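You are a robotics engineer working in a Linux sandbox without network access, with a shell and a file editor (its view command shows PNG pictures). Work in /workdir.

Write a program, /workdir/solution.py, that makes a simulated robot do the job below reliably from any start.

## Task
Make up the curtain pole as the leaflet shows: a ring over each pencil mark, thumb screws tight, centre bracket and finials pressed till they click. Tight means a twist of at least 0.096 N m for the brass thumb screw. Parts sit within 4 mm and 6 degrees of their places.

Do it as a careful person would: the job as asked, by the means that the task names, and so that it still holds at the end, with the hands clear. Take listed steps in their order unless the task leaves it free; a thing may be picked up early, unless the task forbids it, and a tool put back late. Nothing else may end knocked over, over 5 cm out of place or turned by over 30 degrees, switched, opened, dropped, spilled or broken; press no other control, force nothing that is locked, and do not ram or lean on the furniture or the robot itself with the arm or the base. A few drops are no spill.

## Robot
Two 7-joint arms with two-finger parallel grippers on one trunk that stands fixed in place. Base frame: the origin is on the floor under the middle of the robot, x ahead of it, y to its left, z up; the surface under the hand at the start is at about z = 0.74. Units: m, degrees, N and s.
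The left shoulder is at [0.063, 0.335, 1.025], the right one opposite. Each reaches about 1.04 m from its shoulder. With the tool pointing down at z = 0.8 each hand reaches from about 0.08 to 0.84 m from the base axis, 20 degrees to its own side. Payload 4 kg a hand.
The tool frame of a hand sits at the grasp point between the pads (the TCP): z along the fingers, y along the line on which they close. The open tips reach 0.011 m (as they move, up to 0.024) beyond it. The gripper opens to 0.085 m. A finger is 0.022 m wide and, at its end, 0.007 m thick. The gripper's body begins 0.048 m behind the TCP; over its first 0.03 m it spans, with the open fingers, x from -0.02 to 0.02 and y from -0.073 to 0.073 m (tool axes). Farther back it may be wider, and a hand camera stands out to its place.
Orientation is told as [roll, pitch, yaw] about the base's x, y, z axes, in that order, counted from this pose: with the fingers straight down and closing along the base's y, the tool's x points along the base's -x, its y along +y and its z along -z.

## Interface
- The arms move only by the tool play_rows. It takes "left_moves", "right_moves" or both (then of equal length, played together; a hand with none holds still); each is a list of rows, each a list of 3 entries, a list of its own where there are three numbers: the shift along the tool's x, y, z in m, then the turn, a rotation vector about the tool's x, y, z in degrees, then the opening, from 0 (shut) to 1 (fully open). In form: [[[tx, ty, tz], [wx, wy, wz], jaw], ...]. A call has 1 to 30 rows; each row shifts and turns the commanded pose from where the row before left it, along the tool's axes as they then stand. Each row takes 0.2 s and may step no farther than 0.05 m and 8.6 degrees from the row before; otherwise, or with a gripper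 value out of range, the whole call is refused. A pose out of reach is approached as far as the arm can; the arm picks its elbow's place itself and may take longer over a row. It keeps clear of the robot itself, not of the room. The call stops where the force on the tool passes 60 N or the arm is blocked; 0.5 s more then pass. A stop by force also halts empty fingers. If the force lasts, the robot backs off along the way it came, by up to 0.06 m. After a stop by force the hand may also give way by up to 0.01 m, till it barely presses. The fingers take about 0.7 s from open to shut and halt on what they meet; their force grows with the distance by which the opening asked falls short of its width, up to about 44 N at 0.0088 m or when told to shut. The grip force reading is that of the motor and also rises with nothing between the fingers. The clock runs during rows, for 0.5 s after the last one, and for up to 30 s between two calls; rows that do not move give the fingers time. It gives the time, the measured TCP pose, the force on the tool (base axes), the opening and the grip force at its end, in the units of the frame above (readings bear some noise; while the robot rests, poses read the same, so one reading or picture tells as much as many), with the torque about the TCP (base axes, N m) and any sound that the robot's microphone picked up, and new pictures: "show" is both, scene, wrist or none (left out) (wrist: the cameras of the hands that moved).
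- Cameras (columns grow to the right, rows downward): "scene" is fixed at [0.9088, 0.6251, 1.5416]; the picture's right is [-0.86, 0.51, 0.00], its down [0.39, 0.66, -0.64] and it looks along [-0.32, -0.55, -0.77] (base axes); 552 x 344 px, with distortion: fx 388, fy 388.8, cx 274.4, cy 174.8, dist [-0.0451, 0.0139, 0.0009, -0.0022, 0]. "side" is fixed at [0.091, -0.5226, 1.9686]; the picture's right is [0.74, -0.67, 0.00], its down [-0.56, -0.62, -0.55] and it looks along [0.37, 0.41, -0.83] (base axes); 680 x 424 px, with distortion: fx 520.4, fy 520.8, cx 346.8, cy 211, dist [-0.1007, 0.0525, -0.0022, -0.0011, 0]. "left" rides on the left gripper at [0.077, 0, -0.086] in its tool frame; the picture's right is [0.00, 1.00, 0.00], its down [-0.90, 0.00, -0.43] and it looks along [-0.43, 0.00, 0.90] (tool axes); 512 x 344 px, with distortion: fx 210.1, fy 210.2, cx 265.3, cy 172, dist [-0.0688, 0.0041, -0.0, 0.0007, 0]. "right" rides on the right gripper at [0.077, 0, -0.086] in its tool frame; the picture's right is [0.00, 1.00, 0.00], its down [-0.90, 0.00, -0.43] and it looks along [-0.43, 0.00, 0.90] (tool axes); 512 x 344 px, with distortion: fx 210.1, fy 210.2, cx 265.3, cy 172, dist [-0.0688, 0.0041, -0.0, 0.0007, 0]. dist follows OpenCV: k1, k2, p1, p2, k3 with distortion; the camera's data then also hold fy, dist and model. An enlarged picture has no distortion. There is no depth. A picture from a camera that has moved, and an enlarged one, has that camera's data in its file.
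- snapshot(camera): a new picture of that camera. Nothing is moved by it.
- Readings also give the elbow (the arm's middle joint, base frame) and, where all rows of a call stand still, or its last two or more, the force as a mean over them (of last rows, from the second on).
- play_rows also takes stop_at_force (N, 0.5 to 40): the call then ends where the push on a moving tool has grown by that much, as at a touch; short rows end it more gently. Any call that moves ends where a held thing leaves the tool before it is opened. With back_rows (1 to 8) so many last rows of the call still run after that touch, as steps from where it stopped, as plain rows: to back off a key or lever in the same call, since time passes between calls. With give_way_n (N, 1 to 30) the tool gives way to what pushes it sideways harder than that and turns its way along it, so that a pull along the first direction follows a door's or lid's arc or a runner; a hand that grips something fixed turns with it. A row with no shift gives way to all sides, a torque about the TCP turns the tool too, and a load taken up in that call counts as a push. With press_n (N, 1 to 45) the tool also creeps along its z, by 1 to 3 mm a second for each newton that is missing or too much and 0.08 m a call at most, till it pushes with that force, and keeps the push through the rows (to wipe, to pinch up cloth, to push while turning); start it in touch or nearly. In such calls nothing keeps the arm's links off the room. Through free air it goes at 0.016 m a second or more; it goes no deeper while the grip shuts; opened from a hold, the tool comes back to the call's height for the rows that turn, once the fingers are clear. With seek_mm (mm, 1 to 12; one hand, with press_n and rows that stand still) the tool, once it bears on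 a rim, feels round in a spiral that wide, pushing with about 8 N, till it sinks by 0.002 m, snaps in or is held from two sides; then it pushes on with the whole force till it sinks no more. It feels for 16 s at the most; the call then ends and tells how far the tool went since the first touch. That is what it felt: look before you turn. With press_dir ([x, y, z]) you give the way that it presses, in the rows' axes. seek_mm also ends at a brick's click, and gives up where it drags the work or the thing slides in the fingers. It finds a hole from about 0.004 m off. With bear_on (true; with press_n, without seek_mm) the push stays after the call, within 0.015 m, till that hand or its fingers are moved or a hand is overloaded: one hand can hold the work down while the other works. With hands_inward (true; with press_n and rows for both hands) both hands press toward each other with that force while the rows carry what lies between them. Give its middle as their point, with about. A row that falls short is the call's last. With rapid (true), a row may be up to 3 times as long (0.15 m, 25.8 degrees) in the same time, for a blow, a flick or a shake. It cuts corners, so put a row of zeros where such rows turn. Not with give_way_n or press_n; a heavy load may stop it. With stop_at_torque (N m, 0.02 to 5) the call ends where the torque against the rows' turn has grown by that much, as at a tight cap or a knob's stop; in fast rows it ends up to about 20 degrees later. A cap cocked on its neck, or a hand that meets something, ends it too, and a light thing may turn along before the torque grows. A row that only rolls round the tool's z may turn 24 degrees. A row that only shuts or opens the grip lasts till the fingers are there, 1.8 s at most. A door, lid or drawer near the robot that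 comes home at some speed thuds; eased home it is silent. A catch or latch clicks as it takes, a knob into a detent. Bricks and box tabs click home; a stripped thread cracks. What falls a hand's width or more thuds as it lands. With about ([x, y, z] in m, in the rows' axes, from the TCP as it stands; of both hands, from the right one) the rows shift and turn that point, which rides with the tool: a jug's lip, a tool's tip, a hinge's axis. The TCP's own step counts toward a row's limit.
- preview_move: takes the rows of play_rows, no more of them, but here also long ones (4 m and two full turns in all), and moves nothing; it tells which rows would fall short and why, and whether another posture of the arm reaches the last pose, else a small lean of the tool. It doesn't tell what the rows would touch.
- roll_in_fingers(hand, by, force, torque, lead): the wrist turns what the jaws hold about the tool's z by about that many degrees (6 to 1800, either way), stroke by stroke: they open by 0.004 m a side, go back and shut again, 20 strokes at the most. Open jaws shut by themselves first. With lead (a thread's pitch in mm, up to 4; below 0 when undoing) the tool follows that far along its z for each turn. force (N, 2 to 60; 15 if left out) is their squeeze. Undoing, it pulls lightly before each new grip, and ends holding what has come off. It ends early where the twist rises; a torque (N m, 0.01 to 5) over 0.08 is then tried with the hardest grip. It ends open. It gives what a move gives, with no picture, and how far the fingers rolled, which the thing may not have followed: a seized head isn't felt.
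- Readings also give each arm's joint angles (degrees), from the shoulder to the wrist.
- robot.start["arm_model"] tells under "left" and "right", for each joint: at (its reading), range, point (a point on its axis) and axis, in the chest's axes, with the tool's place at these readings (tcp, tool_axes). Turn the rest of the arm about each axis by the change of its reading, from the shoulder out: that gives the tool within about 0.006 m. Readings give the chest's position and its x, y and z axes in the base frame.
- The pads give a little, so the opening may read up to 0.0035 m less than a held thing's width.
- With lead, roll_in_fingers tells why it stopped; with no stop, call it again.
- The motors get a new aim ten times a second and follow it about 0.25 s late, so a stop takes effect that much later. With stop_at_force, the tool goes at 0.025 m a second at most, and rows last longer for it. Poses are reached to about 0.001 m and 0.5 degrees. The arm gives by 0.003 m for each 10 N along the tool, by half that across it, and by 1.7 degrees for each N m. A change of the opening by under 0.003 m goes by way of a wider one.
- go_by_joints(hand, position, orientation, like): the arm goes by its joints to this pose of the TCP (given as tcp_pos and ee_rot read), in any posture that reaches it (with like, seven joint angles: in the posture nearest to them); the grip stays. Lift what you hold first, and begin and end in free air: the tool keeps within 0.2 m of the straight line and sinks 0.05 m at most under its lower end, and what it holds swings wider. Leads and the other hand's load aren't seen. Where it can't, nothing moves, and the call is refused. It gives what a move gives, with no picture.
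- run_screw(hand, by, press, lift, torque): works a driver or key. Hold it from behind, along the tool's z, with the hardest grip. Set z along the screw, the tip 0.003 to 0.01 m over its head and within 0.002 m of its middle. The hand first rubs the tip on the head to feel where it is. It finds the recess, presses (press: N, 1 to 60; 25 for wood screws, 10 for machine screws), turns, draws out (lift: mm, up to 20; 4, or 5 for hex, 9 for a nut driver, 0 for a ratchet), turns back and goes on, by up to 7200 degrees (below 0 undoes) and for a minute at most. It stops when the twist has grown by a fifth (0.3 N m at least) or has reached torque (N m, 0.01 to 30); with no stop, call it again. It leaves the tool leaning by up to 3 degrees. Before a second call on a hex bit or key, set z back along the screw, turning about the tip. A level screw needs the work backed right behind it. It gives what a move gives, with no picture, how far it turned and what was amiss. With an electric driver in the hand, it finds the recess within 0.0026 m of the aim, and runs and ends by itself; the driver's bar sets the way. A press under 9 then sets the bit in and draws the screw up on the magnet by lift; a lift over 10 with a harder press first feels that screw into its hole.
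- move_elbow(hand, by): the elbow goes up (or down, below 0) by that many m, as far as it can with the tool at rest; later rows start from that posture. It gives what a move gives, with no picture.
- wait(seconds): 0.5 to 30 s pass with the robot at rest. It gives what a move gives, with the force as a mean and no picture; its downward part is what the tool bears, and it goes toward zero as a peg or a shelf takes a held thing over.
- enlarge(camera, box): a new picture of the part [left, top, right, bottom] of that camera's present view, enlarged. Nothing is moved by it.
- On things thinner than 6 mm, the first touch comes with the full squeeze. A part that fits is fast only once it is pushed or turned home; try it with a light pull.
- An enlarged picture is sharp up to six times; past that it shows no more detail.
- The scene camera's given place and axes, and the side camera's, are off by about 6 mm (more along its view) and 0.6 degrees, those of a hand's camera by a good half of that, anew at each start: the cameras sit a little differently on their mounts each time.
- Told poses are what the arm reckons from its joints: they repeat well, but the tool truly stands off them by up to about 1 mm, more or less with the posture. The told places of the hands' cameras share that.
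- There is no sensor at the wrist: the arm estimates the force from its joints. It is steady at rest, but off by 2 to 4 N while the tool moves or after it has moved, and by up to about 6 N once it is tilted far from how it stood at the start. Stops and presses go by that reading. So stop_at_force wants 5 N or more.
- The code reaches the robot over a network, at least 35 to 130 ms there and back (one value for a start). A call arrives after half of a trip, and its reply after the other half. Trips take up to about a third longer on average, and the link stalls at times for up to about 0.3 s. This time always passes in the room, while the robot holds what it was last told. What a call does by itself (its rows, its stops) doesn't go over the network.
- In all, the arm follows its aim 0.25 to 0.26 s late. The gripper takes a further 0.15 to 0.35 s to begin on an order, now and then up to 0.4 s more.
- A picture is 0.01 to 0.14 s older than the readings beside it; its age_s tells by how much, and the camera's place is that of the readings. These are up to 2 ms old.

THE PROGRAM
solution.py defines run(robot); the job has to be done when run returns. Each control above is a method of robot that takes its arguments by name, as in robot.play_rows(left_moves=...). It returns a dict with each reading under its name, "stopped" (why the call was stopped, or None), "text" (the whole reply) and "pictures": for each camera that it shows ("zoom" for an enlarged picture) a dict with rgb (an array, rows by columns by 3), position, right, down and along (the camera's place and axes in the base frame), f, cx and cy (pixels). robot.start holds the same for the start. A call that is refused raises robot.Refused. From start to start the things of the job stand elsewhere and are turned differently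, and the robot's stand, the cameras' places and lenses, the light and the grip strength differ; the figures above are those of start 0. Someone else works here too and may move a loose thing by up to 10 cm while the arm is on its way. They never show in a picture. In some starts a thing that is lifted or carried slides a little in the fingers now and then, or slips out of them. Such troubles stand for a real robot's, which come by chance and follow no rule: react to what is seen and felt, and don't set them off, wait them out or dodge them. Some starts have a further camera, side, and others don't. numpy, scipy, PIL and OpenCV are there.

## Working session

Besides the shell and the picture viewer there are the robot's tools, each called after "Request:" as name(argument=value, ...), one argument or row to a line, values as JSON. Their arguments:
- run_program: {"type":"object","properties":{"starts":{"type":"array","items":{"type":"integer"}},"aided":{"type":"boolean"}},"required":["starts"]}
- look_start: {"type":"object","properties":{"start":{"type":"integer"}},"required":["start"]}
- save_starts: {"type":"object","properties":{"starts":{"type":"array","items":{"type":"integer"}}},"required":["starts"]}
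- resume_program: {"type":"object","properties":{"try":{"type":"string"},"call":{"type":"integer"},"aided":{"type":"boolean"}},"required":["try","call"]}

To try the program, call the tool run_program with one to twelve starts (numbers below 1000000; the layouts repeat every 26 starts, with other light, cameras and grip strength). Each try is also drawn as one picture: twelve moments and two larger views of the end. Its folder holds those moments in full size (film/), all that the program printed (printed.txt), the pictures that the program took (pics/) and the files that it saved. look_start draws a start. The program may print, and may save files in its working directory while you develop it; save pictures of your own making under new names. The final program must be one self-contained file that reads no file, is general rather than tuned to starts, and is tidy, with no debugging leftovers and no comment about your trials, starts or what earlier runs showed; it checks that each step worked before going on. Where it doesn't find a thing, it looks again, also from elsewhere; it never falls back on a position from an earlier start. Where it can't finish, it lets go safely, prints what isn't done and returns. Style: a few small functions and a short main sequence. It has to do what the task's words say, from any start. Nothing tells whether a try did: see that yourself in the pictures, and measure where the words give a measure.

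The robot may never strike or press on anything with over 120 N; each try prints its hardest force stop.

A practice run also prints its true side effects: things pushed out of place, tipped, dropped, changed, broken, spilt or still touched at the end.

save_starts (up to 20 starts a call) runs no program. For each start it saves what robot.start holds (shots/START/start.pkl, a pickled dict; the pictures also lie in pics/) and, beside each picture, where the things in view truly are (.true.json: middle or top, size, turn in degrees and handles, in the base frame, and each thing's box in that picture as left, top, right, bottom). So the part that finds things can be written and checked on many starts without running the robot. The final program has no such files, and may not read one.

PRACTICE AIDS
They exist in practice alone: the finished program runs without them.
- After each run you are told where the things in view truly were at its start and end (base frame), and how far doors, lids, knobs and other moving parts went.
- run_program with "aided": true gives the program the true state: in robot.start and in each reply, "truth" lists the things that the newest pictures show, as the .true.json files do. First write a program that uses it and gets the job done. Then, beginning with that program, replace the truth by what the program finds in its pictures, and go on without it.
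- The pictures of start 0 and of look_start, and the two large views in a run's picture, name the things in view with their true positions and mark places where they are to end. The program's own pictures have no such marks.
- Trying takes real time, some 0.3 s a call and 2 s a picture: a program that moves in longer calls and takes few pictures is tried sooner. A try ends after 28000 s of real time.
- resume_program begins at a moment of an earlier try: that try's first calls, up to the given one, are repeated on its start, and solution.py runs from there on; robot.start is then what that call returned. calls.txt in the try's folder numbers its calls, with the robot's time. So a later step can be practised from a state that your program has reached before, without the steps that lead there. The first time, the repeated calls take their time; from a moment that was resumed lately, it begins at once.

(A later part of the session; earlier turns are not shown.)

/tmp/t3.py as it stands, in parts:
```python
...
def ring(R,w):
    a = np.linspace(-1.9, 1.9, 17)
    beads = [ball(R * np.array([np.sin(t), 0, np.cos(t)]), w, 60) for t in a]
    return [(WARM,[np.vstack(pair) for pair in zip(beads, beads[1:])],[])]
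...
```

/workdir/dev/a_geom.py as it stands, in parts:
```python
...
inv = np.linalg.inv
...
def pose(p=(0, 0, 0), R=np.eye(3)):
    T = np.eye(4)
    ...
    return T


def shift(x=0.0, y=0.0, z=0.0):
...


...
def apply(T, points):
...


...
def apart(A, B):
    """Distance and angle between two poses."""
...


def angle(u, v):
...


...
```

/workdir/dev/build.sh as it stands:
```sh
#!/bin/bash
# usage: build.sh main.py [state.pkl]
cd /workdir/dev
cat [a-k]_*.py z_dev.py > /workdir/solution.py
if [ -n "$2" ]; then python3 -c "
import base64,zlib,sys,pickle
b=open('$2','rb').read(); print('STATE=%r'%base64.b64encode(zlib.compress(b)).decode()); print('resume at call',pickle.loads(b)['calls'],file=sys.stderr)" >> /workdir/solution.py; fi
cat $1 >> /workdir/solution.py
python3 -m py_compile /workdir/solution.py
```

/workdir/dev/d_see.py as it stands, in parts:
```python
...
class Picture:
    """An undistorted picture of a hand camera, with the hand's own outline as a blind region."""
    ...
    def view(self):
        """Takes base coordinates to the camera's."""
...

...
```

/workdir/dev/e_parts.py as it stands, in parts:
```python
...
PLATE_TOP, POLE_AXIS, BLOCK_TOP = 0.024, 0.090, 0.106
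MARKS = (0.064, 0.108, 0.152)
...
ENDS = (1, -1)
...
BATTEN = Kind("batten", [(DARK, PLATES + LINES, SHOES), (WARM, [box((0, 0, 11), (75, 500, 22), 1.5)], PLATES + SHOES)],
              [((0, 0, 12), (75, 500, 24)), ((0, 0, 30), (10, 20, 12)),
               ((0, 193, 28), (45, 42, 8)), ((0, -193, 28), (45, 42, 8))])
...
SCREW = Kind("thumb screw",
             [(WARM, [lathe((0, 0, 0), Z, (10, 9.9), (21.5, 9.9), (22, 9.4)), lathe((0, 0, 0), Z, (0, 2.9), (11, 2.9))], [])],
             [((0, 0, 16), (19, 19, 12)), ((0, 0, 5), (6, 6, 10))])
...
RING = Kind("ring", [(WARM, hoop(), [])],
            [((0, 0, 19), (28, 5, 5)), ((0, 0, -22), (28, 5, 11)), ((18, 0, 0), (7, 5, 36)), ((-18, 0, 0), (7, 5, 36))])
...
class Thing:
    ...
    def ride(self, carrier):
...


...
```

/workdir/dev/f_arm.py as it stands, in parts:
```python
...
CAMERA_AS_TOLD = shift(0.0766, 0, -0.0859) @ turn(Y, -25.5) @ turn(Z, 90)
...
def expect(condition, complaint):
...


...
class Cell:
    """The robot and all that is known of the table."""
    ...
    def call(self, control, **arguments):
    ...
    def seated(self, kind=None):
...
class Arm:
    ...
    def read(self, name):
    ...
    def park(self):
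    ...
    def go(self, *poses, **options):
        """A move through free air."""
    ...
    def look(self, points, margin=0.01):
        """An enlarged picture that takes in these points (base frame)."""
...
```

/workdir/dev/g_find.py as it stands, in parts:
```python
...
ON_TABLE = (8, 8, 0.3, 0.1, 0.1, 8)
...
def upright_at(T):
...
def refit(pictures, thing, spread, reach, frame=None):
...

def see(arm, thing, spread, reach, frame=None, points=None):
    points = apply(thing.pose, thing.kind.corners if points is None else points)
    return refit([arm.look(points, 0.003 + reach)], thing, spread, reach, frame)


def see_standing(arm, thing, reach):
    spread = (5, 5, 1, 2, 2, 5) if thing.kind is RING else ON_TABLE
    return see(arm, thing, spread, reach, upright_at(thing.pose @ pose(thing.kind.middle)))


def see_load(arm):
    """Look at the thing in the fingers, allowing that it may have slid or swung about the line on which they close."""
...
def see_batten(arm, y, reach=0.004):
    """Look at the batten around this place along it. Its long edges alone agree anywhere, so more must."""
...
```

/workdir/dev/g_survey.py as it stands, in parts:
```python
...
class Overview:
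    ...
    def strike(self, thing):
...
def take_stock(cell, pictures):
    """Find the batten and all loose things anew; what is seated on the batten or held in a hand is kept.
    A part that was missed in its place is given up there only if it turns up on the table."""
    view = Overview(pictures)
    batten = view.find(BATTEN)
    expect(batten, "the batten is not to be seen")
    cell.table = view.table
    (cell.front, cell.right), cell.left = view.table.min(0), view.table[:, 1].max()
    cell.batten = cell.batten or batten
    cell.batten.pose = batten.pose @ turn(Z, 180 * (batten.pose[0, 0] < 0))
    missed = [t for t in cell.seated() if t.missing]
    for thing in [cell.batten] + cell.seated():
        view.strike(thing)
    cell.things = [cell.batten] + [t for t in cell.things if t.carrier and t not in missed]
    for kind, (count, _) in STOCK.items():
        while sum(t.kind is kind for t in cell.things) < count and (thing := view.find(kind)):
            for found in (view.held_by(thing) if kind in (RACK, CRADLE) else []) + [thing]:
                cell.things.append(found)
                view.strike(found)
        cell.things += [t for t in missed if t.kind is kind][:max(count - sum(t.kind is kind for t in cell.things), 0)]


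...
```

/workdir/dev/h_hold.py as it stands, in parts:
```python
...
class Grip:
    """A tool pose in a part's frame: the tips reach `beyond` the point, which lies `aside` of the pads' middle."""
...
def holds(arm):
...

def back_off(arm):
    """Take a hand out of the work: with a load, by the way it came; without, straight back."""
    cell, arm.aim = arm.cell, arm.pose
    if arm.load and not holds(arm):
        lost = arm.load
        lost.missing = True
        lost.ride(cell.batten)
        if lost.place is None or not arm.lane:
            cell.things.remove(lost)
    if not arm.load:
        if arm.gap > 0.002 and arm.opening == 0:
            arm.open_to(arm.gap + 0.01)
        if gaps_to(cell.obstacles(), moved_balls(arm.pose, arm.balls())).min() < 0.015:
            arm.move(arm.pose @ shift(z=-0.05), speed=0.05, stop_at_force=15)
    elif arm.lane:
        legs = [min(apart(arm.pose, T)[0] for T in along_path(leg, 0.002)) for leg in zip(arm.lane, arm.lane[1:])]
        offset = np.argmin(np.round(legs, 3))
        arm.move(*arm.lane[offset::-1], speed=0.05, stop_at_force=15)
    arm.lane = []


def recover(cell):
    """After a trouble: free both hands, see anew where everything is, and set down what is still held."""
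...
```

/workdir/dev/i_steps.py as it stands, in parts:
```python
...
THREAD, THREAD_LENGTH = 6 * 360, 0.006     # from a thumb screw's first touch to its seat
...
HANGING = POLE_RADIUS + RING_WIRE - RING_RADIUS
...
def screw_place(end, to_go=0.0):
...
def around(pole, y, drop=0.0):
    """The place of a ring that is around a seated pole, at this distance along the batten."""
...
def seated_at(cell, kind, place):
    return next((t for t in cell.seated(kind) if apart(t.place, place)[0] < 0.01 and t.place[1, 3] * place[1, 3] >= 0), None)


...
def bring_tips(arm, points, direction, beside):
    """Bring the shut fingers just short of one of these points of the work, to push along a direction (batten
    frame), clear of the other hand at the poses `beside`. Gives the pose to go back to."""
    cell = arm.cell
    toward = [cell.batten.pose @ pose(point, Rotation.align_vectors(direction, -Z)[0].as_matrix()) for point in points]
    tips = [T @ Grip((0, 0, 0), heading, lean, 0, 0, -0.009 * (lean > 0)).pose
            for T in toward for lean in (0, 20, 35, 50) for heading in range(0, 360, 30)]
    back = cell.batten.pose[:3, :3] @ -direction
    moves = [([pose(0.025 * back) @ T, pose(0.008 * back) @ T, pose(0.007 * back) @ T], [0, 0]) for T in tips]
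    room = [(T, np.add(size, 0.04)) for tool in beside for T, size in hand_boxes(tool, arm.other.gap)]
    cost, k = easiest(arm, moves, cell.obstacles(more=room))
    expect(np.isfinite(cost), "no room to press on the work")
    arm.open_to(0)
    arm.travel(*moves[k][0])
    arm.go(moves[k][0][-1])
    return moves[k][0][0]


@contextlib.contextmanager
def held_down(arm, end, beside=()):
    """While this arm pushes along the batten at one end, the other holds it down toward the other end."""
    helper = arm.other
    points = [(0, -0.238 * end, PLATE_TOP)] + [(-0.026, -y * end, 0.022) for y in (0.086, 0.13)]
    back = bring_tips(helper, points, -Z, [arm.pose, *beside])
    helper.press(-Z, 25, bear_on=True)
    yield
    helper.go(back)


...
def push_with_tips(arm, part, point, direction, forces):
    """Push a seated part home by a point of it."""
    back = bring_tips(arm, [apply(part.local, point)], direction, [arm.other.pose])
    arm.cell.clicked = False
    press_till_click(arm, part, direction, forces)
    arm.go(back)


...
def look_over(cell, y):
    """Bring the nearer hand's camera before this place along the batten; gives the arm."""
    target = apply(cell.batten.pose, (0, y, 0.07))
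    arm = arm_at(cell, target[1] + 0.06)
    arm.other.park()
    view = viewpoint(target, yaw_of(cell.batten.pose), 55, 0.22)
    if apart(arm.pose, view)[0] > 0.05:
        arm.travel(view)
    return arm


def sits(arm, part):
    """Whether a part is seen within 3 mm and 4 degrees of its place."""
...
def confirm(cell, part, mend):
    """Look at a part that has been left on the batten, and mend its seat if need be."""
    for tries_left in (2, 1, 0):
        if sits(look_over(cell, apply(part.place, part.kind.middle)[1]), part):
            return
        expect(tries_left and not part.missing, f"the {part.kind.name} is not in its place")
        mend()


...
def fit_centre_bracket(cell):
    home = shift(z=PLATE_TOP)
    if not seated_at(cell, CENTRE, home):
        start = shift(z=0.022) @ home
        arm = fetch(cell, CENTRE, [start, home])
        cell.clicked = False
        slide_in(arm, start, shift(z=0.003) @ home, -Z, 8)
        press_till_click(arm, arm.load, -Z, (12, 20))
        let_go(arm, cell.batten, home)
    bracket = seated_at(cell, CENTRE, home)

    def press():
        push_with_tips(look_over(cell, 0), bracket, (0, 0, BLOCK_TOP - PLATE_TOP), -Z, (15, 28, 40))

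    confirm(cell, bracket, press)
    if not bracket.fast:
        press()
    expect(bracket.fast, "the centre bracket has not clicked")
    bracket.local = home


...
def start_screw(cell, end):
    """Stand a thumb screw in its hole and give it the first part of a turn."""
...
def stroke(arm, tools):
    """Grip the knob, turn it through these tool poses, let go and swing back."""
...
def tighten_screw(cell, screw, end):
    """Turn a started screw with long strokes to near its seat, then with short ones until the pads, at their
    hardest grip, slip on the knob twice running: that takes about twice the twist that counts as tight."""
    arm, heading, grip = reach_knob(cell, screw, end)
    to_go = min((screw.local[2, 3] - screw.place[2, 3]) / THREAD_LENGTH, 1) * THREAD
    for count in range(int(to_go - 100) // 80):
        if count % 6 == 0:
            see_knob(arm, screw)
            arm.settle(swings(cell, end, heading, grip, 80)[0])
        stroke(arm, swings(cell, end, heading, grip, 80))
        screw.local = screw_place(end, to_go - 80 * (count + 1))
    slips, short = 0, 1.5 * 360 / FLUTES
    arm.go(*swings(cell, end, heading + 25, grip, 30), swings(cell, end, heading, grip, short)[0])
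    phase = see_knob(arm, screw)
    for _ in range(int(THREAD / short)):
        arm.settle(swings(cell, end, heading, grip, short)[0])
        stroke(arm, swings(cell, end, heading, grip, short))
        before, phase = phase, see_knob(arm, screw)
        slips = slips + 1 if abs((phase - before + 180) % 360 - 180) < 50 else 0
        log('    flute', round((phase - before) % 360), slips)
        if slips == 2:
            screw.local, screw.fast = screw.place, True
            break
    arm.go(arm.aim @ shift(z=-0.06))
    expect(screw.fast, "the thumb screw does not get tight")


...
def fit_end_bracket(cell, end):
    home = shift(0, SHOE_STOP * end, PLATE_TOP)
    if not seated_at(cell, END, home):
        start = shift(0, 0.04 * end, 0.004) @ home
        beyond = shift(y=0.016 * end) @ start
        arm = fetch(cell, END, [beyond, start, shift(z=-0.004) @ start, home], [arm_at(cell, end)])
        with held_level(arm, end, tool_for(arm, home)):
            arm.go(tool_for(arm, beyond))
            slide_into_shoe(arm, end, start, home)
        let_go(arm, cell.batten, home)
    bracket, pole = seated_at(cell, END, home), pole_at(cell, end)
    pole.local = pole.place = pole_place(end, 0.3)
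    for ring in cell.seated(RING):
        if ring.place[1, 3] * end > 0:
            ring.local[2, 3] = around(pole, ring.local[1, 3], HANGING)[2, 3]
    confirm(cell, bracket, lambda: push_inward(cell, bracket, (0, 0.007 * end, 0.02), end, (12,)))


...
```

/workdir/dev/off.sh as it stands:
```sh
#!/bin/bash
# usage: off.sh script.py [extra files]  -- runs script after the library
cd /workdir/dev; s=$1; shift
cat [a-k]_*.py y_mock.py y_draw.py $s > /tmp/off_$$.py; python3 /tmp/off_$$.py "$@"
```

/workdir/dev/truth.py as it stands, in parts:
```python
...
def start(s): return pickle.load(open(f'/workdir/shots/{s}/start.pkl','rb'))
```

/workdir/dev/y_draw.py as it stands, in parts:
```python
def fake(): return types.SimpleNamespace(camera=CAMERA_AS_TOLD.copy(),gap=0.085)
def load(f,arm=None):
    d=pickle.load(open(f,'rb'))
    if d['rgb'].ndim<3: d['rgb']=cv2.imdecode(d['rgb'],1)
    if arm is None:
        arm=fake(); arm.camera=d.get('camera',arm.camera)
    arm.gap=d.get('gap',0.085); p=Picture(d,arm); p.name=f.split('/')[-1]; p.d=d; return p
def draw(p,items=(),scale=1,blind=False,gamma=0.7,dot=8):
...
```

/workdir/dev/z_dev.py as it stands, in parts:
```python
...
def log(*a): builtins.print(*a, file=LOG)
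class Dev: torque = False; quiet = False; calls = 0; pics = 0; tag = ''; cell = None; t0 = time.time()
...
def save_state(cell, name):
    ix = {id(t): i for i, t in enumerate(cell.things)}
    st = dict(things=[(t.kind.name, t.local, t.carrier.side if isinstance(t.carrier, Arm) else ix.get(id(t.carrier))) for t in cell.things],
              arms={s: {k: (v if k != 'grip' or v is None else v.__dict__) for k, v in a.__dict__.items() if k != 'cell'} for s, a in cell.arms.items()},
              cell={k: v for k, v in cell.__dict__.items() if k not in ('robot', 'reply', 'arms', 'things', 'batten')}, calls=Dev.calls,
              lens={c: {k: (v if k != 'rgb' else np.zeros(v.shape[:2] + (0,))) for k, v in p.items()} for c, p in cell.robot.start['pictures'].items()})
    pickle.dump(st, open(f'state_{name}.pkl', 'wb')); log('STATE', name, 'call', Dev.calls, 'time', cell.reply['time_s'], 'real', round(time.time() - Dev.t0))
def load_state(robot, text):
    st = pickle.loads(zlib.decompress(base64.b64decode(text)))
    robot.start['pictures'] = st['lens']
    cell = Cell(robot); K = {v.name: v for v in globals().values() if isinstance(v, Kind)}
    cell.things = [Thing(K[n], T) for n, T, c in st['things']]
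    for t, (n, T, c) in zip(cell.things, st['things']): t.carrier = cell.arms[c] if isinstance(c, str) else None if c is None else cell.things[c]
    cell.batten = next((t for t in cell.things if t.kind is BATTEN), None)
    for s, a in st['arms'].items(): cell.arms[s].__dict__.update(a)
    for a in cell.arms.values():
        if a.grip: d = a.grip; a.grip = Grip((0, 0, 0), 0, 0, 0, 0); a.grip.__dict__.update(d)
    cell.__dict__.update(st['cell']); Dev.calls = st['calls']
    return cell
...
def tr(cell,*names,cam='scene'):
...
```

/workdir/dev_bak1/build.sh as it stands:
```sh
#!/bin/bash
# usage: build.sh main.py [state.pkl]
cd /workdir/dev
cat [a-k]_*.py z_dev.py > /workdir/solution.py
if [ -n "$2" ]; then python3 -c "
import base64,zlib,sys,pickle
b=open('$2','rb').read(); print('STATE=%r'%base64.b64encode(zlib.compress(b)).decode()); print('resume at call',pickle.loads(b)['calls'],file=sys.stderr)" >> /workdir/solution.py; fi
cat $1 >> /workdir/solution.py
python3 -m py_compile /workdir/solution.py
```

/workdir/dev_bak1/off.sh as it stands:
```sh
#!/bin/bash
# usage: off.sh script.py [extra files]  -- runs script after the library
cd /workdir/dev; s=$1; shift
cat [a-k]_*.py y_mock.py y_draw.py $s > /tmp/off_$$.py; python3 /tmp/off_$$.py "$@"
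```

```bash
cd /workdir/dev; python3 - <<'E'
def sub(f,a,b,n=1):
    s=open(f).read(); assert s.count(a)>=1,(f,a); open(f,'w').write(s.replace(a,b) if n==0 else s.replace(a,b,n))
sub('i_steps.py','''    return next((t for t in cell.seated(kind) if apart(t.place, place)[0] < 0.01 and t.place[1, 3] * place[1, 3] >= 0), None)''',
'''    middle = pose(kind.middle)
    return next((t for t in cell.seated(kind) if apart(t.place @ middle, place @ middle)[0] < 0.012), None)''')
sub('i_steps.py','''    if apart(arm.pose, view)[0] > 0.05:
''','''    if np.any(np.greater(apart(arm.pose, view), (0.05, 10))):
''')
sub('i_steps.py','''part.kind.middle)[1]), part):
            return
''','''part.kind.middle)[1]), part):
            part.local = part.place
            return
''')
sub('i_steps.py','''    expect(bracket.fast, "the centre bracket has not clicked")
    bracket.local = home
''','''    expect(bracket.fast, "the centre bracket has not clicked")
''')
sub('i_steps.py','for _ in range(int(THREAD / short)):','for _ in range(int(1.2 * THREAD / short)):')
sub('i_steps.py','''            ring.local[2, 3] = around(pole, ring.local[1, 3], HANGING)[2, 3]
''','''            ring.local = around(pole, ring.local[1, 3], HANGING)
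''')
sub('h_hold.py','''    if arm.load and not holds(arm):
        lost = arm.load
        lost.missing = True
        lost.ride(cell.batten)
        if lost.place is None or not arm.lane:
            cell.things.remove(lost)
''','''    if arm.load and not holds(arm):
        note_loss(arm)
''')
sub('h_hold.py','''def back_off(arm):''','''def note_loss(arm):
    """A part that slipped out while it was being fitted may have stayed on the work; any other has to be found anew."""
    cell, lost = arm.cell, arm.load
    lost.ride(cell.batten)
    lost.missing = True
    if lost.place is not None and abs(lost.local[2, 3] - lost.place[2, 3]) < 0.012 and arm.lane:
        lost.local = shift(y=lost.local[1, 3] - lost.place[1, 3]) @ lost.place
    else:
        cell.things.remove(lost)


def back_off(arm):''')
sub('h_hold.py','.min() < 0.015:\n            arm.move','.min() < 0.008:\n            arm.move')
sub('g_survey.py','''    for thing in [cell.batten] + cell.seated():
        view.strike(thing)
    cell.things = [cell.batten] + [t for t in cell.things if t.carrier and t not in missed]
''','''    cell.things = [cell.batten] + [t for t in cell.things if t.carrier and t not in missed]
    for thing in [cell.batten] + cell.seated():
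        view.strike(thing)
''')
sub('g_find.py','''def see(arm, thing, spread, reach, frame=None, points=None):
    points = apply(thing.pose, thing.kind.corners if points is None else points)
    return refit([arm.look(points, 0.003 + reach)], thing, spread, reach, frame)


def see_standing(arm, thing, reach):
    spread = (5, 5, 1, 2, 2, 5) if thing.kind is RING else ON_TABLE
    return see(arm, thing, spread, reach, upright_at(thing.pose @ pose(thing.kind.middle)))
''','''def see_standing(arm, thing, reach):
    spread = (5, 5, 1, 2, 2, 5) if thing.kind is RING else ON_TABLE
    picture = arm.look(apply(thing.pose, thing.kind.corners), 0.003 + reach)
    return refit([picture], thing, spread, reach, pose(thing.middle))
''')
E
cat > k_main.py <<'E'


# ---------------------------------------------------------------- the job

def clear_hands(cell):
    for arm in cell.arms.values():
        arm.park()


def leaflet():
    """The steps of the job in their order: what each is called, and how it is done."""
    sides = list(zip(("left", "right"), ENDS))
    return ([("centre bracket", fit_centre_bracket)]
            + [(f"{side} half pole", fit_pole, end) for side, end in sides]
            + [(f"{side} thumb screw", fit_screw, end) for side, end in sides]
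            + [(f"{side} ring {k + 1}", hang_ring, end, mark) for side, end in sides for k, mark in enumerate(MARKS)]
            + [(f"{side} end bracket", fit_end_bracket, end) for side, end in sides]
            + [(f"{side} finial", fit_finial, end) for side, end in sides])
E
cat > m_full.py <<'E'
def attempt(cell, name, step, *arguments):
    for tries in range(4):
        try:
            if tries: recover(cell)
            step(cell, *arguments)
            return True
        except Trouble as trouble:
            log('TROUBLE', name, trouble, [f'{f.name}:{f.lineno}' for f in traceback.extract_tb(trouble.__traceback__)[1:-1]]); builtins.print('TROUBLE', name, str(trouble)[:50])
            save_state(cell, f'trouble{Dev.calls}')
            if 'truth' in cell.robot.start: alltruth(cell)
    return False
def alltruth(cell):
    tt=[]
    for cam in ('scene','side'):
        if cam in cell.robot.start['pictures']:
            for t in cell.call('snapshot',camera=cam).get('truth') or []:
                if not any(o['name']==t['name'] and o['centre']==t['centre'] for o in tt): tt.append(t)
    log('ALLTRUE',[(t['name'].split()[-1],t['centre'],t['yaw'],t['tilt']) for t in tt])
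_plan=plan
def plan(cell,kind,path,arms):
    w=_plan(cell,kind,path,arms); log('  PLAN',kind.name,w.arm.side,'grip',kind.grips.index(w.grip),round(w.cost,1),'direct' if w.path is path else 'RELAY'); return w
if globals().get('QUICK'):
    def fit_screw(cell,end):
        if not seated_at(cell, SCREW, screw_place(end)): start_screw(cell,end)
        s=seated_at(cell, SCREW, screw_place(end)); s.missing=False
@guarded
def run(robot):
    cell=load_state(robot,STATE) if 'STATE' in globals() else Cell(robot)
    if getattr(cell,'troubled',0): recover(cell)
    steps=[("finding the parts", get_ready), ("making room", make_room)]+leaflet()+leaflet()*(not globals().get('QUICK'))+[('clear',clear_hands)]
    for k,(name,*step) in enumerate(steps):
        if k<getattr(cell,'step',0): continue
        log('STEP',k,name); cell.step=k; cell.troubled=0; save_state(cell,f'{k}'); cell.troubled=1
        if not attempt(cell,name,*step): builtins.print('NOT DONE',name); return
        if k<17: tr(cell,'')
        if k>=globals().get('LAST',99): return
E
python3 - <<'E'
def sub(f,a,b,n=1):
    s=open(f).read(); assert s.count(a)>=1,(f,a); open(f,'w').write(s.replace(a,b) if n==0 else s.replace(a,b,n))
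sub('/workdir/dev/z_dev.py',"isinstance(t.carrier, Arm) else ix.get(id(t.carrier))) for t in cell.things],","isinstance(t.carrier, Arm) else ix.get(id(t.carrier))) for t in cell.things], more=[(t.place, t.missing, t.fast) for t in cell.things],")
sub('/workdir/dev/z_dev.py',"    cell.batten = next((t for t in cell.things if t.kind is BATTEN), None)\n    for s, a in st","    for t, m in zip(cell.things, st['more']): t.place, t.missing, t.fast = m\n    cell.batten = next((t for t in cell.things if t.kind is BATTEN), None)\n    for s, a in st")
sub('/workdir/dev/y_seq.txt',"def see_load(arm): return True","def see_load(arm): return True\ndef see_batten(*a,**k): return True\ndef sits(arm,part): return True\ndef stroke(arm,tools): pass\n_bt=bring_tips\ndef bring_tips(arm,points,d,b):\n    r=_bt(arm,points,d,b); L=inv(arm.cell.batten.pose)@r; OUT.append(f'<{L[1,3]*100:.0f} {angle(L[:3,2],-Z):.0f}>'); return r")
sub('/workdir/dev/y_draw.py',"def fake(): return types.SimpleNamespace(camera=CAMERA_AS_TOLD.copy(),gap=0.085)","def fake(): return types.SimpleNamespace(camera=CAMERA_AS_TOLD.copy(),gap=0.085,other=types.SimpleNamespace(gap=0.085,pose=shift(0,0,5)))")
sub('/workdir/dev/y_draw.py',"p=Picture(d,arm); p.name","p=Picture(d,arm); p.murk=0*p.blind; p.name")
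E
time OMP_NUM_THREADS=1 ./off.sh y_seq.txt
```

```text
0 26s [down end r7] ceR0:0 haL1:1 <-24 20> haR1:1 <24 35> thR0:0 thR0:0 riL4:3 riL4:3 riL4:3 riL3:5 riL3:5 riL3:5 enL1:9 enR1:3 fiL2:1 <-24 35> fiR0:0 <9 50>
1 18s ceR0:0 haL1:1 <-24 20> haR1:1 <24 35> thR0:0 thR0:0 riR3:3 riL4:3 riL4:3 riR4:2 riR4:3 riR4:2 enL9:4 enR2:10 fiL0:0 <-24 35> fiR1:1 <9 50>
2 17s ceR0:0 haL1:1 <-24 20> haR1:1 <24 35> thR0:0 thR0:0 riL4:3 riL4:3 riL4:3 riR3:3 riR3:3 riR2:5 enL1:3 enR0:6 fiL1:0 <-24 35> fiR2:1 <9 50>
3 24s ceR0:0 haL1:1 <-24 20> haR1:1 <24 35> thR0:0 thR0:0 riR3:4 riR3:4 riL3:3 riR4:2 riR4:2 riR4:3 enL0:5 enR0:5 fiL1:1 <-24 35> fiR1:1 noroute <9 50> noroute
4 20s ceL0:0 haL1:1 <-24 20> haR1:1 <24 35> thL0:0 thL2:1 riL4:3 riL4:2 riL4:3 riR0:6 riL4:25>[0.6  0.25] [down rin l4] riR3:3 riL4:25>[0.6  0.25] [down rin l4] riR3:3 enL0:5 enR2:10 fiL0:0 <-24 35> fiR1:0 <9 50> noroute
5 43s ceR0:0 haL1:1 <-24 20> haR1:1 <24 35> thL0:0 thL3:21>[0.62 0.08](19s) [down thu l3] thR0:0 riL4:3 riL4:2 riL4:3 riR4:3 riR3:3 riR0:6 noroute enL1:3 enR2:10 fiL0:0 <-24 35> fiR2:1 <9 50>
6 29s ceR0:0 haL1:1 <-24 0> haR1:1 <24 35> thR0:0 thL0:0 riL4:2 riL4:2 riL4:2 riR4:2 riR4:2 riR4:2 enR3:25>[ 0.6  -0.34] [down end r3] enL1:3 enR8:4 fiL2:1 noroute noroute <-24 35> fiR0:1 noroute <9 50> noroute
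7 18s ceR0:0 haL1:1 <-24 20> haR1:1 <24 35> thL0:0 thR0:0 riL4:3 riL4:3 riL4:3 riR3:3 riR3:3 riR2:5 enL0:5 enL3:26>[0.66 0.1 ] [down end l3] enR0:4 fiL1:0 <-24 35> fiR0:0 <9 50> noroute
8 42s ceL0:0 haL1:1 <-24 20> haR1:1 <24 35> thL0:1 thR5:35>[ 0.69 -0.15](22s) [down thu r5] thR4:7 riL4:2 riL4:3 riL4:3 riR4:3 riR3:3 riR3:3 enL0:5 enR0:6 fiL2:1 <-24 35> fiR1:0 <9 50>
9 24s noroute ceR0:0 haL1:1 <-24 20> haR1:1 <24 35> thR0:0 thL0:0 riL3:3 riL4:3 riL4:3 riR3:3 riR3:4 riR2:5 enL0:5 enR8:5 fiL1:1 <-24 35> fiR0:0 <9 50> noroute
10 16s ceR0:0 haL1:1 <-24 35> haR1:1 <24 35> thR0:0 thR0:1 riL3:4 riL3:3 riL3:3 riR3:3 riR3:3 riR3:3 enR8:26>[0.72 0.06] [down end r8] enL1:2 enR1:6 fiL1:0 <-24 35> fiR2:1 <9 50>
11 16s ceR0:1 haL1:1 <-24 20> haR1:1 <24 35> thR0:0 thR0:0 riL4:2 riL4:3 riL4:2 riR4:3 riR3:3 riR3:3 enL8:4 enR0:6 fiL0:0 <-24 35> fiR2:1 <9 50>
12 14s ceR0:0 haL1:1 <-24 20> haR1:1 <24 35> thR0:0 thR0:0 riR4:2 riR4:2 riR4:2 riR4:3 riR3:3 riR2:6 enL9:4 enR3:25>[ 0.64 -0.32] [down end r3] enR1:4 fiL0:0 <-24 35> fiR2:1 <9 50>
13 23s ceR0:1 haL0:1 <-24 35> haR2:1 <24 35> thR0:0 thR1:2 riR1:5 riL3:3 riL3:3 riR3:3 riR2:5 riL4:24>[0.66 0.15] [down rin l4] riR4:3 enR4:25>[ 0.78 -0.02] [down end r4] enL0:3 enR0:5 fiL1:1 <-24 35> fiR2:1 noroute <9 50> noroute
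14 22s ceR0:0 haL1:1 <-24 20> haR1:1 <24 35> thR0:0 thR0:0 riL3:3 riL4:2 riL4:2 riR4:2 riR4:3 riR4:2 enL0:6 enR2:11 fiL1:0 <-24 35> fiR0:1 noroute <9 50> noroute
15 18s ceR0:0 haL1:1 <-24 20> haR1:1 <24 35> thL0:0 thL0:1 riL3:3 riL4:3 riL4:3 riR3:3 riR3:3 riR2:5 enR5:27>[0.74 0.1 ] [down end r5] enL0:4 enR0:7 fiL2:1 <-24 35> fiR0:0 <9 50>
16 15s ceR0:0 haL1:1 <-24 20> haR1:1 <24 35> thR0:0 thR0:0 riL3:3 riL4:3 riL4:3 riR4:2 riR4:2 riR3:3 enL0:5 enR0:5 fiL0:0 <-24 35> fiR1:1 <9 50>
17 21s ceR0:0 haL1:1 <-24 35> haR1:1 <24 35> thL0:0 thL2:1 riL4:2 riL4:3 riL4:3 riR3:3 riR2:5 riR0:6 enL8:4 enR0:5 fiL1:0 <-24 35> fiR2:1 noroute <9 50> noroute
18 16s ceR0:1 haL1:1 <-24 0> haR1:1 <24 35> thR0:0 thR0:0 riL3:3 riL3:3 riL3:3 riR3:3 riR3:3 riR2:5 enL0:7 enR8:4 fiL2:1 <-24 35> fiR0:0 <9 50>
19 23s ceR0:0 haL1:1 <-24 20> haR1:1 <24 35> thR0:0 thR0:0 riL4:3 riL4:3 riL4:3 riR2:5 riR0:6 riL4:24>[0.6 0.2] [down rin l4] riR4:2 enL1:4 enR6:10 fiL1:0 <-24 35> fiR1:0 noroute <9 50> noroute
20 19s ceR4:3 haL1:1 <-24 20> haR1:1 <24 35> thL0:0 thR0:0 riL4:3 riL4:2 riL4:3 riR4:2 riR4:3 riR4:2 enR3:27>[ 0.68 -0.1 ] [down end r3] enL0:6 enR1:4 fiL2:1 <-24 35> fiR0:0 <9 50>
21 18s ceR0:0 haL1:1 <-24 20> haR1:1 <24 35> thR0:0 thL0:0 riL4:2 riL4:2 riL4:3 riR3:3 riR2:5 riR0:6 noroute enL1:4 enR0:8 fiL2:1 <-24 35> fiR0:1 <9 50>
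22 15s ceR0:0 haL1:1 <-24 20> haR3:1 <24 35> thR0:0 thR0:1 riL3:3 riL3:4 riL4:3 riR3:3 riR3:3 riR0:6 enL2:8 enR3:26>[ 0.72 -0.08] [down end r3] enR0:5 fiL0:0 <-24 35> fiR3:1 <9 50>
23 15s ceR0:0 haL1:1 <-24 20> haR1:1 <24 35> thR0:0 thL0:0 riL3:3 riL4:3 riL4:2 riR2:6 riL4:24>[0.61 0.19] [down rin l4] riR4:2 riL4:24>[0.61 0.19] [down rin l4] riR4:2 enL2:9 enR0:7 fiL2:1 <-24 35> fiR1:1 <9 50>
24 11s ceR1:1 haL1:1 <-24 35> haR1:1 <24 35> thR0:0 thL0:0 riL3:3 riL4:3 riL4:3 riR3:3 riR3:3 riR2:5 enL0:5 enR0:5 fiL2:1 <-24 35> fiR2:1 <9 50>
25 23s ceL0:0 haL1:1 <-24 20> haR2:1 <24 35> thR0:0 thL0:0 riL4:3 riL4:3 riL4:3 riR3:3 riR2:5 riR0:6 noroute enL8:4 enR0:6 fiL2:1 <-24 35> fiR0:1 noroute <9 50> noroute
real	4m43.903s
user	8m58.615s
sys	0m2.235s
```

```bash
cd /workdir/dev; python3 - <<'E'
def sub(f,a,b,n=1):
    s=open(f).read(); assert s.count(a)>=1,(f,a); open(f,'w').write(s.replace(a,b) if n==0 else s.replace(a,b,n))
sub('i_steps.py','''    frame), clear of the other hand at the poses `beside`. Gives the pose to go back to."""''','''    frame), clear of the other hand at the poses `beside`. Gives the poses by which to go back."""''')
sub('i_steps.py','''    tips = [T @ Grip((0, 0, 0), heading, lean, 0, 0, -0.009 * (lean > 0)).pose
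            for T in toward for lean in (0, 20, 35, 50) for heading in range(0, 360, 30)]
    back = cell.batten.pose[:3, :3] @ -direction
    moves = [([pose(0.025 * back) @ T, pose(0.008 * back) @ T, pose(0.007 * back) @ T], [0, 0]) for T in tips]
''','''    tips = [T @ Grip((0, 0, 0.007), heading, lean, 0, 0, -0.009 * (lean > 0)).pose
            for T in toward for lean in (0, 20, 35, 50) for heading in range(0, 360, 30)]
    moves = [([T @ shift(z=-0.06), T, T], [0, 0]) for T in tips]
''')
sub('i_steps.py','''    return moves[k][0][0]

''','''    return moves[k][0][1::-1]

''')
sub('i_steps.py','helper.go(back)','helper.go(*back)')
sub('i_steps.py','arm.go(back)','arm.go(*back)')
sub('i_steps.py','''    points = [(0, -0.238 * end, PLATE_TOP)] + [(-0.026, -y * end, 0.022) for y in (0.086, 0.13)]
''','''    points = [(0, -0.238 * end, PLATE_TOP), (-0.02, -0.238 * end, PLATE_TOP), (-0.028, -0.13 * end, 0.022)]
''')
sub('y_seq.txt',"@r; OUT","@r[0]; OUT")
sub('y_seq.txt',"if l is None: OUT.append('noroute')","if l is None: OUT.append('noroute:'+'/'.join(f.name for f in __import__('traceback').extract_stack()[-5:-2]))")
E
time OMP_NUM_THREADS=1 ./off.sh y_seq.txt 3 6 9 21 25 13
```

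```text
3 10s ceR0:0 haL1:1 <-24 20> haR1:1 <24 35> thR0:0 thR0:0 riR3:4 riR3:4 riL3:3 riR4:2 riR4:2 riR4:3 enL0:5 enR0:5 fiL1:1 <-24 20> fiR1:1 <23 50>
6 20s ceR0:0 haL1:1 <-24 0> haR1:1 <24 20> thR0:0 thL0:0 riL4:2 riL4:2 riL4:2 riR4:2 riR4:2 riR4:2 enR3:25>[ 0.6  -0.34] [down end r3] enL1:3 enR8:4 fiL2:1 noroute:fetch/carry/grasp noroute:fit_finial/fetch/carry <-24 20> fiR0:1 <23 50>
9 13s noroute:worker/one/park ceR0:0 haL1:1 <-24 20> haR1:1 <24 20> thR0:0 thL0:0 riL3:3 riL4:3 riL4:3 riR3:3 riR3:4 riR2:5 enL0:5 enR8:5 fiL1:1 <-24 20> fiR0:0 <23 50>
21 11s ceR0:0 haL1:1 <-24 20> haR1:1 <24 20> thR0:0 thL0:0 riL4:2 riL4:2 riL4:3 riR3:3 riR2:5 riR0:6 noroute:hang_ring/fetch/carry enL1:4 enR0:8 fiL2:1 <-24 20> fiR0:1 <23 50>
25 12s ceL0:0 haL1:1 <-24 20> haR2:1 <24 20> thR0:0 thL0:0 riL4:3 riL4:3 riL4:3 riR3:3 riR2:5 riR0:6 noroute:hang_ring/fetch/carry enL8:4 enR0:6 fiL2:1 <-24 20> fiR0:1 <23 50>
13 11s ceR0:1 haL0:1 <-24 20> haR2:1 <24 35> thR0:0 thR1:2 riR1:5 riL3:3 riL3:3 riR3:3 riR2:5 riL4:24>[0.66 0.15] [down rin l4] riR4:3 enR4:25>[ 0.78 -0.02] [down end r4] enL0:3 enR0:5 fiL1:1 <-24 35> fiR2:1 <23 50>
real	0m41.922s
user	1m16.221s
sys	0m0.921s
```

```bash
cd /workdir/dev; (echo "QUICK=1"; cat m_full.py) > m_quick.py; ./build.sh m_quick.py
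```

```text
(no output)
```

Request:
run_program(
  starts=[157,160,167,168],
  aided=true,
)

```text
start 157: the program ran to its end; ended at 1205 s after 695 calls; force stops 0; side effects: none; picture: runs/031_start157/film.png
truly, at the start (base frame, m): oak batten middle [0.775, -0.169, 0.758], turned 91.0 degrees; half pole middle [0.62, -0.084, 0.764], turned -173.0 degrees; end bracket middle [0.665, -0.363, 0.779], turned 57.0 degrees; half pole middle [0.672, -0.083, 0.764], turned -173.0 degrees; end bracket middle [0.692, -0.276, 0.779], turned -36.0 degrees; brass curtain ring middle [0.562, 0.263, 0.778], turned -87.0 degrees; brass curtain ring middle [0.564, 0.229, 0.778], turned -87.0 degrees; brass curtain ring middle [0.565, 0.194, 0.778], turned -87.0 degrees; brass curtain ring middle [0.567, 0.161, 0.778], turned -87.0 degrees; brass curtain ring middle [0.568, 0.127, 0.778], turned -87.0 degrees; brass curtain ring middle [0.57, 0.093, 0.778], turned -87.0 degrees; centre bracket middle [0.658, -0.52, 0.781], turned -145.0 degrees; brass thumb screw middle [0.524, 0.323, 0.751], turned -86.0 degrees; brass ball finial middle [0.569, -0.293, 0.765], turned 135.0 degrees; brass thumb screw middle [0.757, 0.204, 0.751], turned 111.0 degrees; brass ball finial middle [0.571, -0.41, 0.765], turned -113.0 degrees
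truly, at the end (base frame, m): oak batten middle [0.784, -0.185, 0.758], turned 91.0 degrees; half pole middle [0.782, -0.075, 0.829], turned -179.0 degrees; end bracket middle [0.789, -0.38, 0.803], turned 91.0 degrees; half pole middle [0.786, -0.295, 0.829], turned 2.0 degrees; end bracket middle [0.78, 0.01, 0.803], turned -89.0 degrees; brass curtain ring middle [0.783, -0.121, 0.819], turned -89.0 degrees; brass curtain ring middle [0.785, -0.293, 0.819], turned -87.0 degrees; brass curtain ring middle [0.786, -0.337, 0.818], turned -87.0 degrees; brass curtain ring middle [0.783, -0.249, 0.819], turned -88.0 degrees; brass curtain ring middle [0.782, -0.034, 0.818], turned -88.0 degrees; brass curtain ring middle [0.782, -0.078, 0.818], turned -88.0 degrees; centre bracket middle [0.784, -0.185, 0.805], turned -89.0 degrees; brass thumb screw middle [0.784, -0.165, 0.855], turned -139.0 degrees; brass ball finial middle [0.779, 0.044, 0.829], turned -179.0 degrees; brass thumb screw middle [0.785, -0.205, 0.855], turned 133.0 degrees; brass ball finial middle [0.571, -0.41, 0.765], turned -113.0 degrees
TROUBLE left half pole the right hand fell short
TROUBLE right half pole the left hand fell short
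TROUBLE left finial the right hand fell short
TROUBLE left finial the right hand fell short
TROUBLE left finial the right hand fell short
TROUBLE left finial the finial is not in its place
NOT DONE left finial

start 160: the program ran to its end; ended at 990 s after 599 calls; force stops 0; side effects: cp end1 is still touched; picture: runs/031_start160/film.png
truly, at the start (base frame, m): oak batten middle [0.794, 0.05, 0.758], turned 92.0 degrees; half pole middle [0.619, 0.083, 0.764], turned 153.0 degrees; end bracket middle [0.657, -0.099, 0.779], turned -36.0 degrees; half pole middle [0.663, 0.054, 0.764], turned 153.0 degrees; end bracket middle [0.545, -0.233, 0.779], turned 175.0 degrees; brass curtain ring middle [0.6, 0.416, 0.778], turned -90.0 degrees; brass curtain ring middle [0.6, 0.382, 0.778], turned -90.0 degrees; brass curtain ring middle [0.6, 0.348, 0.778], turned -90.0 degrees; brass curtain ring middle [0.6, 0.314, 0.778], turned -90.0 degrees; brass curtain ring middle [0.599, 0.28, 0.778], turned -90.0 degrees; brass curtain ring middle [0.599, 0.246, 0.778], turned -90.0 degrees; centre bracket middle [0.569, -0.152, 0.781], turned 131.0 degrees; brass thumb screw middle [0.618, 0.484, 0.751], turned 143.0 degrees; brass ball finial middle [0.605, -0.321, 0.765], turned 77.0 degrees; brass thumb screw middle [0.71, 0.531, 0.751], turned -88.0 degrees; brass ball finial middle [0.649, -0.188, 0.765], turned -143.0 degrees
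truly, at the end (base frame, m): oak batten middle [0.797, 0.05, 0.758], turned 92.0 degrees; half pole middle [0.8, -0.06, 0.827], turned -169.0 degrees; end bracket middle [0.657, -0.099, 0.779], turned -36.0 degrees; half pole middle [0.796, 0.16, 0.827], turned -9.0 degrees; end bracket middle [0.79, 0.303, 0.847], turned -88.0 degrees; brass curtain ring middle [0.798, 0.114, 0.818], turned -88.0 degrees; brass curtain ring middle [0.798, 0.159, 0.816], turned -89.0 degrees; brass curtain ring middle [0.802, -0.102, 0.815], turned -87.0 degrees; brass curtain ring middle [0.798, -0.058, 0.816], turned -88.0 degrees; brass curtain ring middle [0.797, -0.014, 0.818], turned -87.0 degrees; brass curtain ring middle [0.797, 0.202, 0.815], turned -87.0 degrees; centre bracket middle [0.797, 0.05, 0.805], turned 92.0 degrees; brass thumb screw middle [0.797, 0.03, 0.855], turned 121.0 degrees; brass ball finial middle [0.605, -0.321, 0.765], turned 77.0 degrees; brass thumb screw middle [0.796, 0.07, 0.855], turned 174.0 degrees; brass ball finial middle [0.649, -0.188, 0.765], turned -143.0 degrees
TROUBLE left half pole the right hand fell short
TROUBLE right half pole the left hand fell short
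TROUBLE left end bracket the batten is not where it was
TROUBLE left end bracket the batten is not where it was
TROUBLE left end bracket the batten is not where it was
TROUBLE left end bracket the batten is not where it was
NOT DONE left end bracket

start 167: the program ran to its end; ended at 1105 s after 737 calls; force stops 0; side effects: cp pole0 is still touched; cp end1 is still touched; picture: runs/031_start167/film.png
truly, at the start (base frame, m): oak batten middle [0.763, -0.026, 0.758], turned -76.0 degrees; half pole middle [0.579, -0.047, 0.764], turned 180.0 degrees; end bracket middle [0.657, -0.583, 0.779], turned 0.0 degrees; half pole middle [0.631, -0.053, 0.764], turned 180.0 degrees; end bracket middle [0.527, -0.005, 0.779], turned 25.0 degrees; brass curtain ring middle [0.563, 0.32, 0.778], turned -80.0 degrees; brass curtain ring middle [0.569, 0.286, 0.778], turned -80.0 degrees; brass curtain ring middle [0.575, 0.253, 0.778], turned -80.0 degrees; brass curtain ring middle [0.581, 0.219, 0.778], turned -80.0 degrees; brass curtain ring middle [0.587, 0.186, 0.778], turned -80.0 degrees; brass curtain ring middle [0.593, 0.152, 0.778], turned -80.0 degrees; centre bracket middle [0.566, -0.426, 0.781], turned -79.0 degrees; brass thumb screw middle [0.541, 0.074, 0.751], turned 66.0 degrees; brass ball finial middle [0.575, -0.253, 0.765], turned -156.0 degrees; brass thumb screw middle [0.617, 0.415, 0.751], turned -24.0 degrees; brass ball finial middle [0.729, -0.324, 0.765], turned 34.0 degrees
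truly, at the end (base frame, m): oak batten middle [0.773, -0.047, 0.758], turned -78.0 degrees; half pole middle [0.751, 0.063, 0.827], turned 22.0 degrees; end bracket middle [0.657, -0.583, 0.779], turned 0.0 degrees; half pole middle [0.796, -0.155, 0.827], turned 22.0 degrees; end bracket middle [0.721, 0.182, 0.804], turned 103.0 degrees; brass curtain ring middle [0.806, -0.196, 0.815], turned -78.0 degrees; brass curtain ring middle [0.795, -0.152, 0.816], turned -77.0 degrees; brass curtain ring middle [0.784, -0.11, 0.818], turned -77.0 degrees; brass curtain ring middle [0.742, 0.104, 0.815], turned -81.0 degrees; brass curtain ring middle [0.75, 0.063, 0.816], turned -82.0 degrees; brass curtain ring middle [0.758, 0.019, 0.818], turned -82.0 degrees; centre bracket middle [0.773, -0.047, 0.805], turned -78.0 degrees; brass thumb screw middle [0.777, -0.066, 0.855], turned 70.0 degrees; brass ball finial middle [0.575, -0.253, 0.765], turned -156.0 degrees; brass thumb screw middle [0.768, -0.027, 0.855], turned -97.0 degrees; brass ball finial middle [0.729, -0.324, 0.765], turned 34.0 degrees
TROUBLE left half pole the right hand fell short
TROUBLE right half pole the left hand fell short
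TROUBLE left end bracket the end bracket does not go into its shoe
TROUBLE left end bracket the end bracket is not where it was
TROUBLE left end bracket the end bracket does not go into its shoe
TROUBLE left end bracket the end bracket does not go into its shoe
NOT DONE left end bracket

start 168: the program ran to its end; ended at 1387 s after 848 calls; force stops 0; side effects: none; picture: runs/031_start168/film.png
truly, at the start (base frame, m): oak batten middle [0.792, -0.141, 0.758], turned 103.0 degrees; half pole middle [0.582, -0.079, 0.764], turned -170.0 degrees; end bracket middle [0.648, -0.327, 0.779], turned -70.0 degrees; half pole middle [0.634, -0.075, 0.764], turned -170.0 degrees; end bracket middle [0.61, -0.519, 0.779], turned -99.0 degrees; brass curtain ring middle [0.567, 0.315, 0.778], turned -94.0 degrees; brass curtain ring middle [0.564, 0.281, 0.778], turned -94.0 degrees; brass curtain ring middle [0.562, 0.247, 0.778], turned -94.0 degrees; brass curtain ring middle [0.559, 0.213, 0.778], turned -94.0 degrees; brass curtain ring middle [0.557, 0.179, 0.778], turned -94.0 degrees; brass curtain ring middle [0.554, 0.145, 0.778], turned -94.0 degrees; centre bracket middle [0.614, -0.424, 0.781], turned 126.0 degrees; brass thumb screw middle [0.678, 0.193, 0.751], turned 165.0 degrees; brass ball finial middle [0.652, -0.216, 0.765], turned 1.0 degrees; brass thumb screw middle [0.775, 0.183, 0.751], turned -178.0 degrees; brass ball finial middle [0.532, -0.425, 0.765], turned 175.0 degrees
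truly, at the end (base frame, m): oak batten middle [0.795, -0.118, 0.758], turned 102.0 degrees; half pole middle [0.772, -0.01, 0.829], turned -169.0 degrees; end bracket middle [0.755, 0.073, 0.803], turned -78.0 degrees; half pole middle [0.817, -0.226, 0.829], turned 13.0 degrees; end bracket middle [0.834, -0.309, 0.803], turned -78.0 degrees; brass curtain ring middle [0.827, -0.266, 0.818], turned -78.0 degrees; brass curtain ring middle [0.818, -0.223, 0.818], turned -78.0 degrees; brass curtain ring middle [0.809, -0.18, 0.819], turned -78.0 degrees; brass curtain ring middle [0.762, 0.03, 0.818], turned -79.0 degrees; brass curtain ring middle [0.772, -0.012, 0.818], turned -77.0 degrees; brass curtain ring middle [0.78, -0.055, 0.819], turned -78.0 degrees; centre bracket middle [0.795, -0.118, 0.805], turned 102.0 degrees; brass thumb screw middle [0.791, -0.098, 0.855], turned 32.0 degrees; brass ball finial middle [0.748, 0.107, 0.829], turned -168.0 degrees; brass thumb screw middle [0.799, -0.137, 0.855], turned 124.0 degrees; brass ball finial middle [0.842, -0.342, 0.829], turned 12.0 degrees
TROUBLE left half pole the right hand fell short
TROUBLE right half pole the left hand fell short
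TROUBLE right end bracket stopped (right hand): the held thing left the tool
TROUBLE right end bracket the batten is not where it was
TROUBLE left finial the right hand fell short
TROUBLE right finial the left hand fell short
TROUBLE right finial the left hand fell short
TROUBLE right finial the left hand fell short
TROUBLE right finial the left hand fell short
NOT DONE right finial
```

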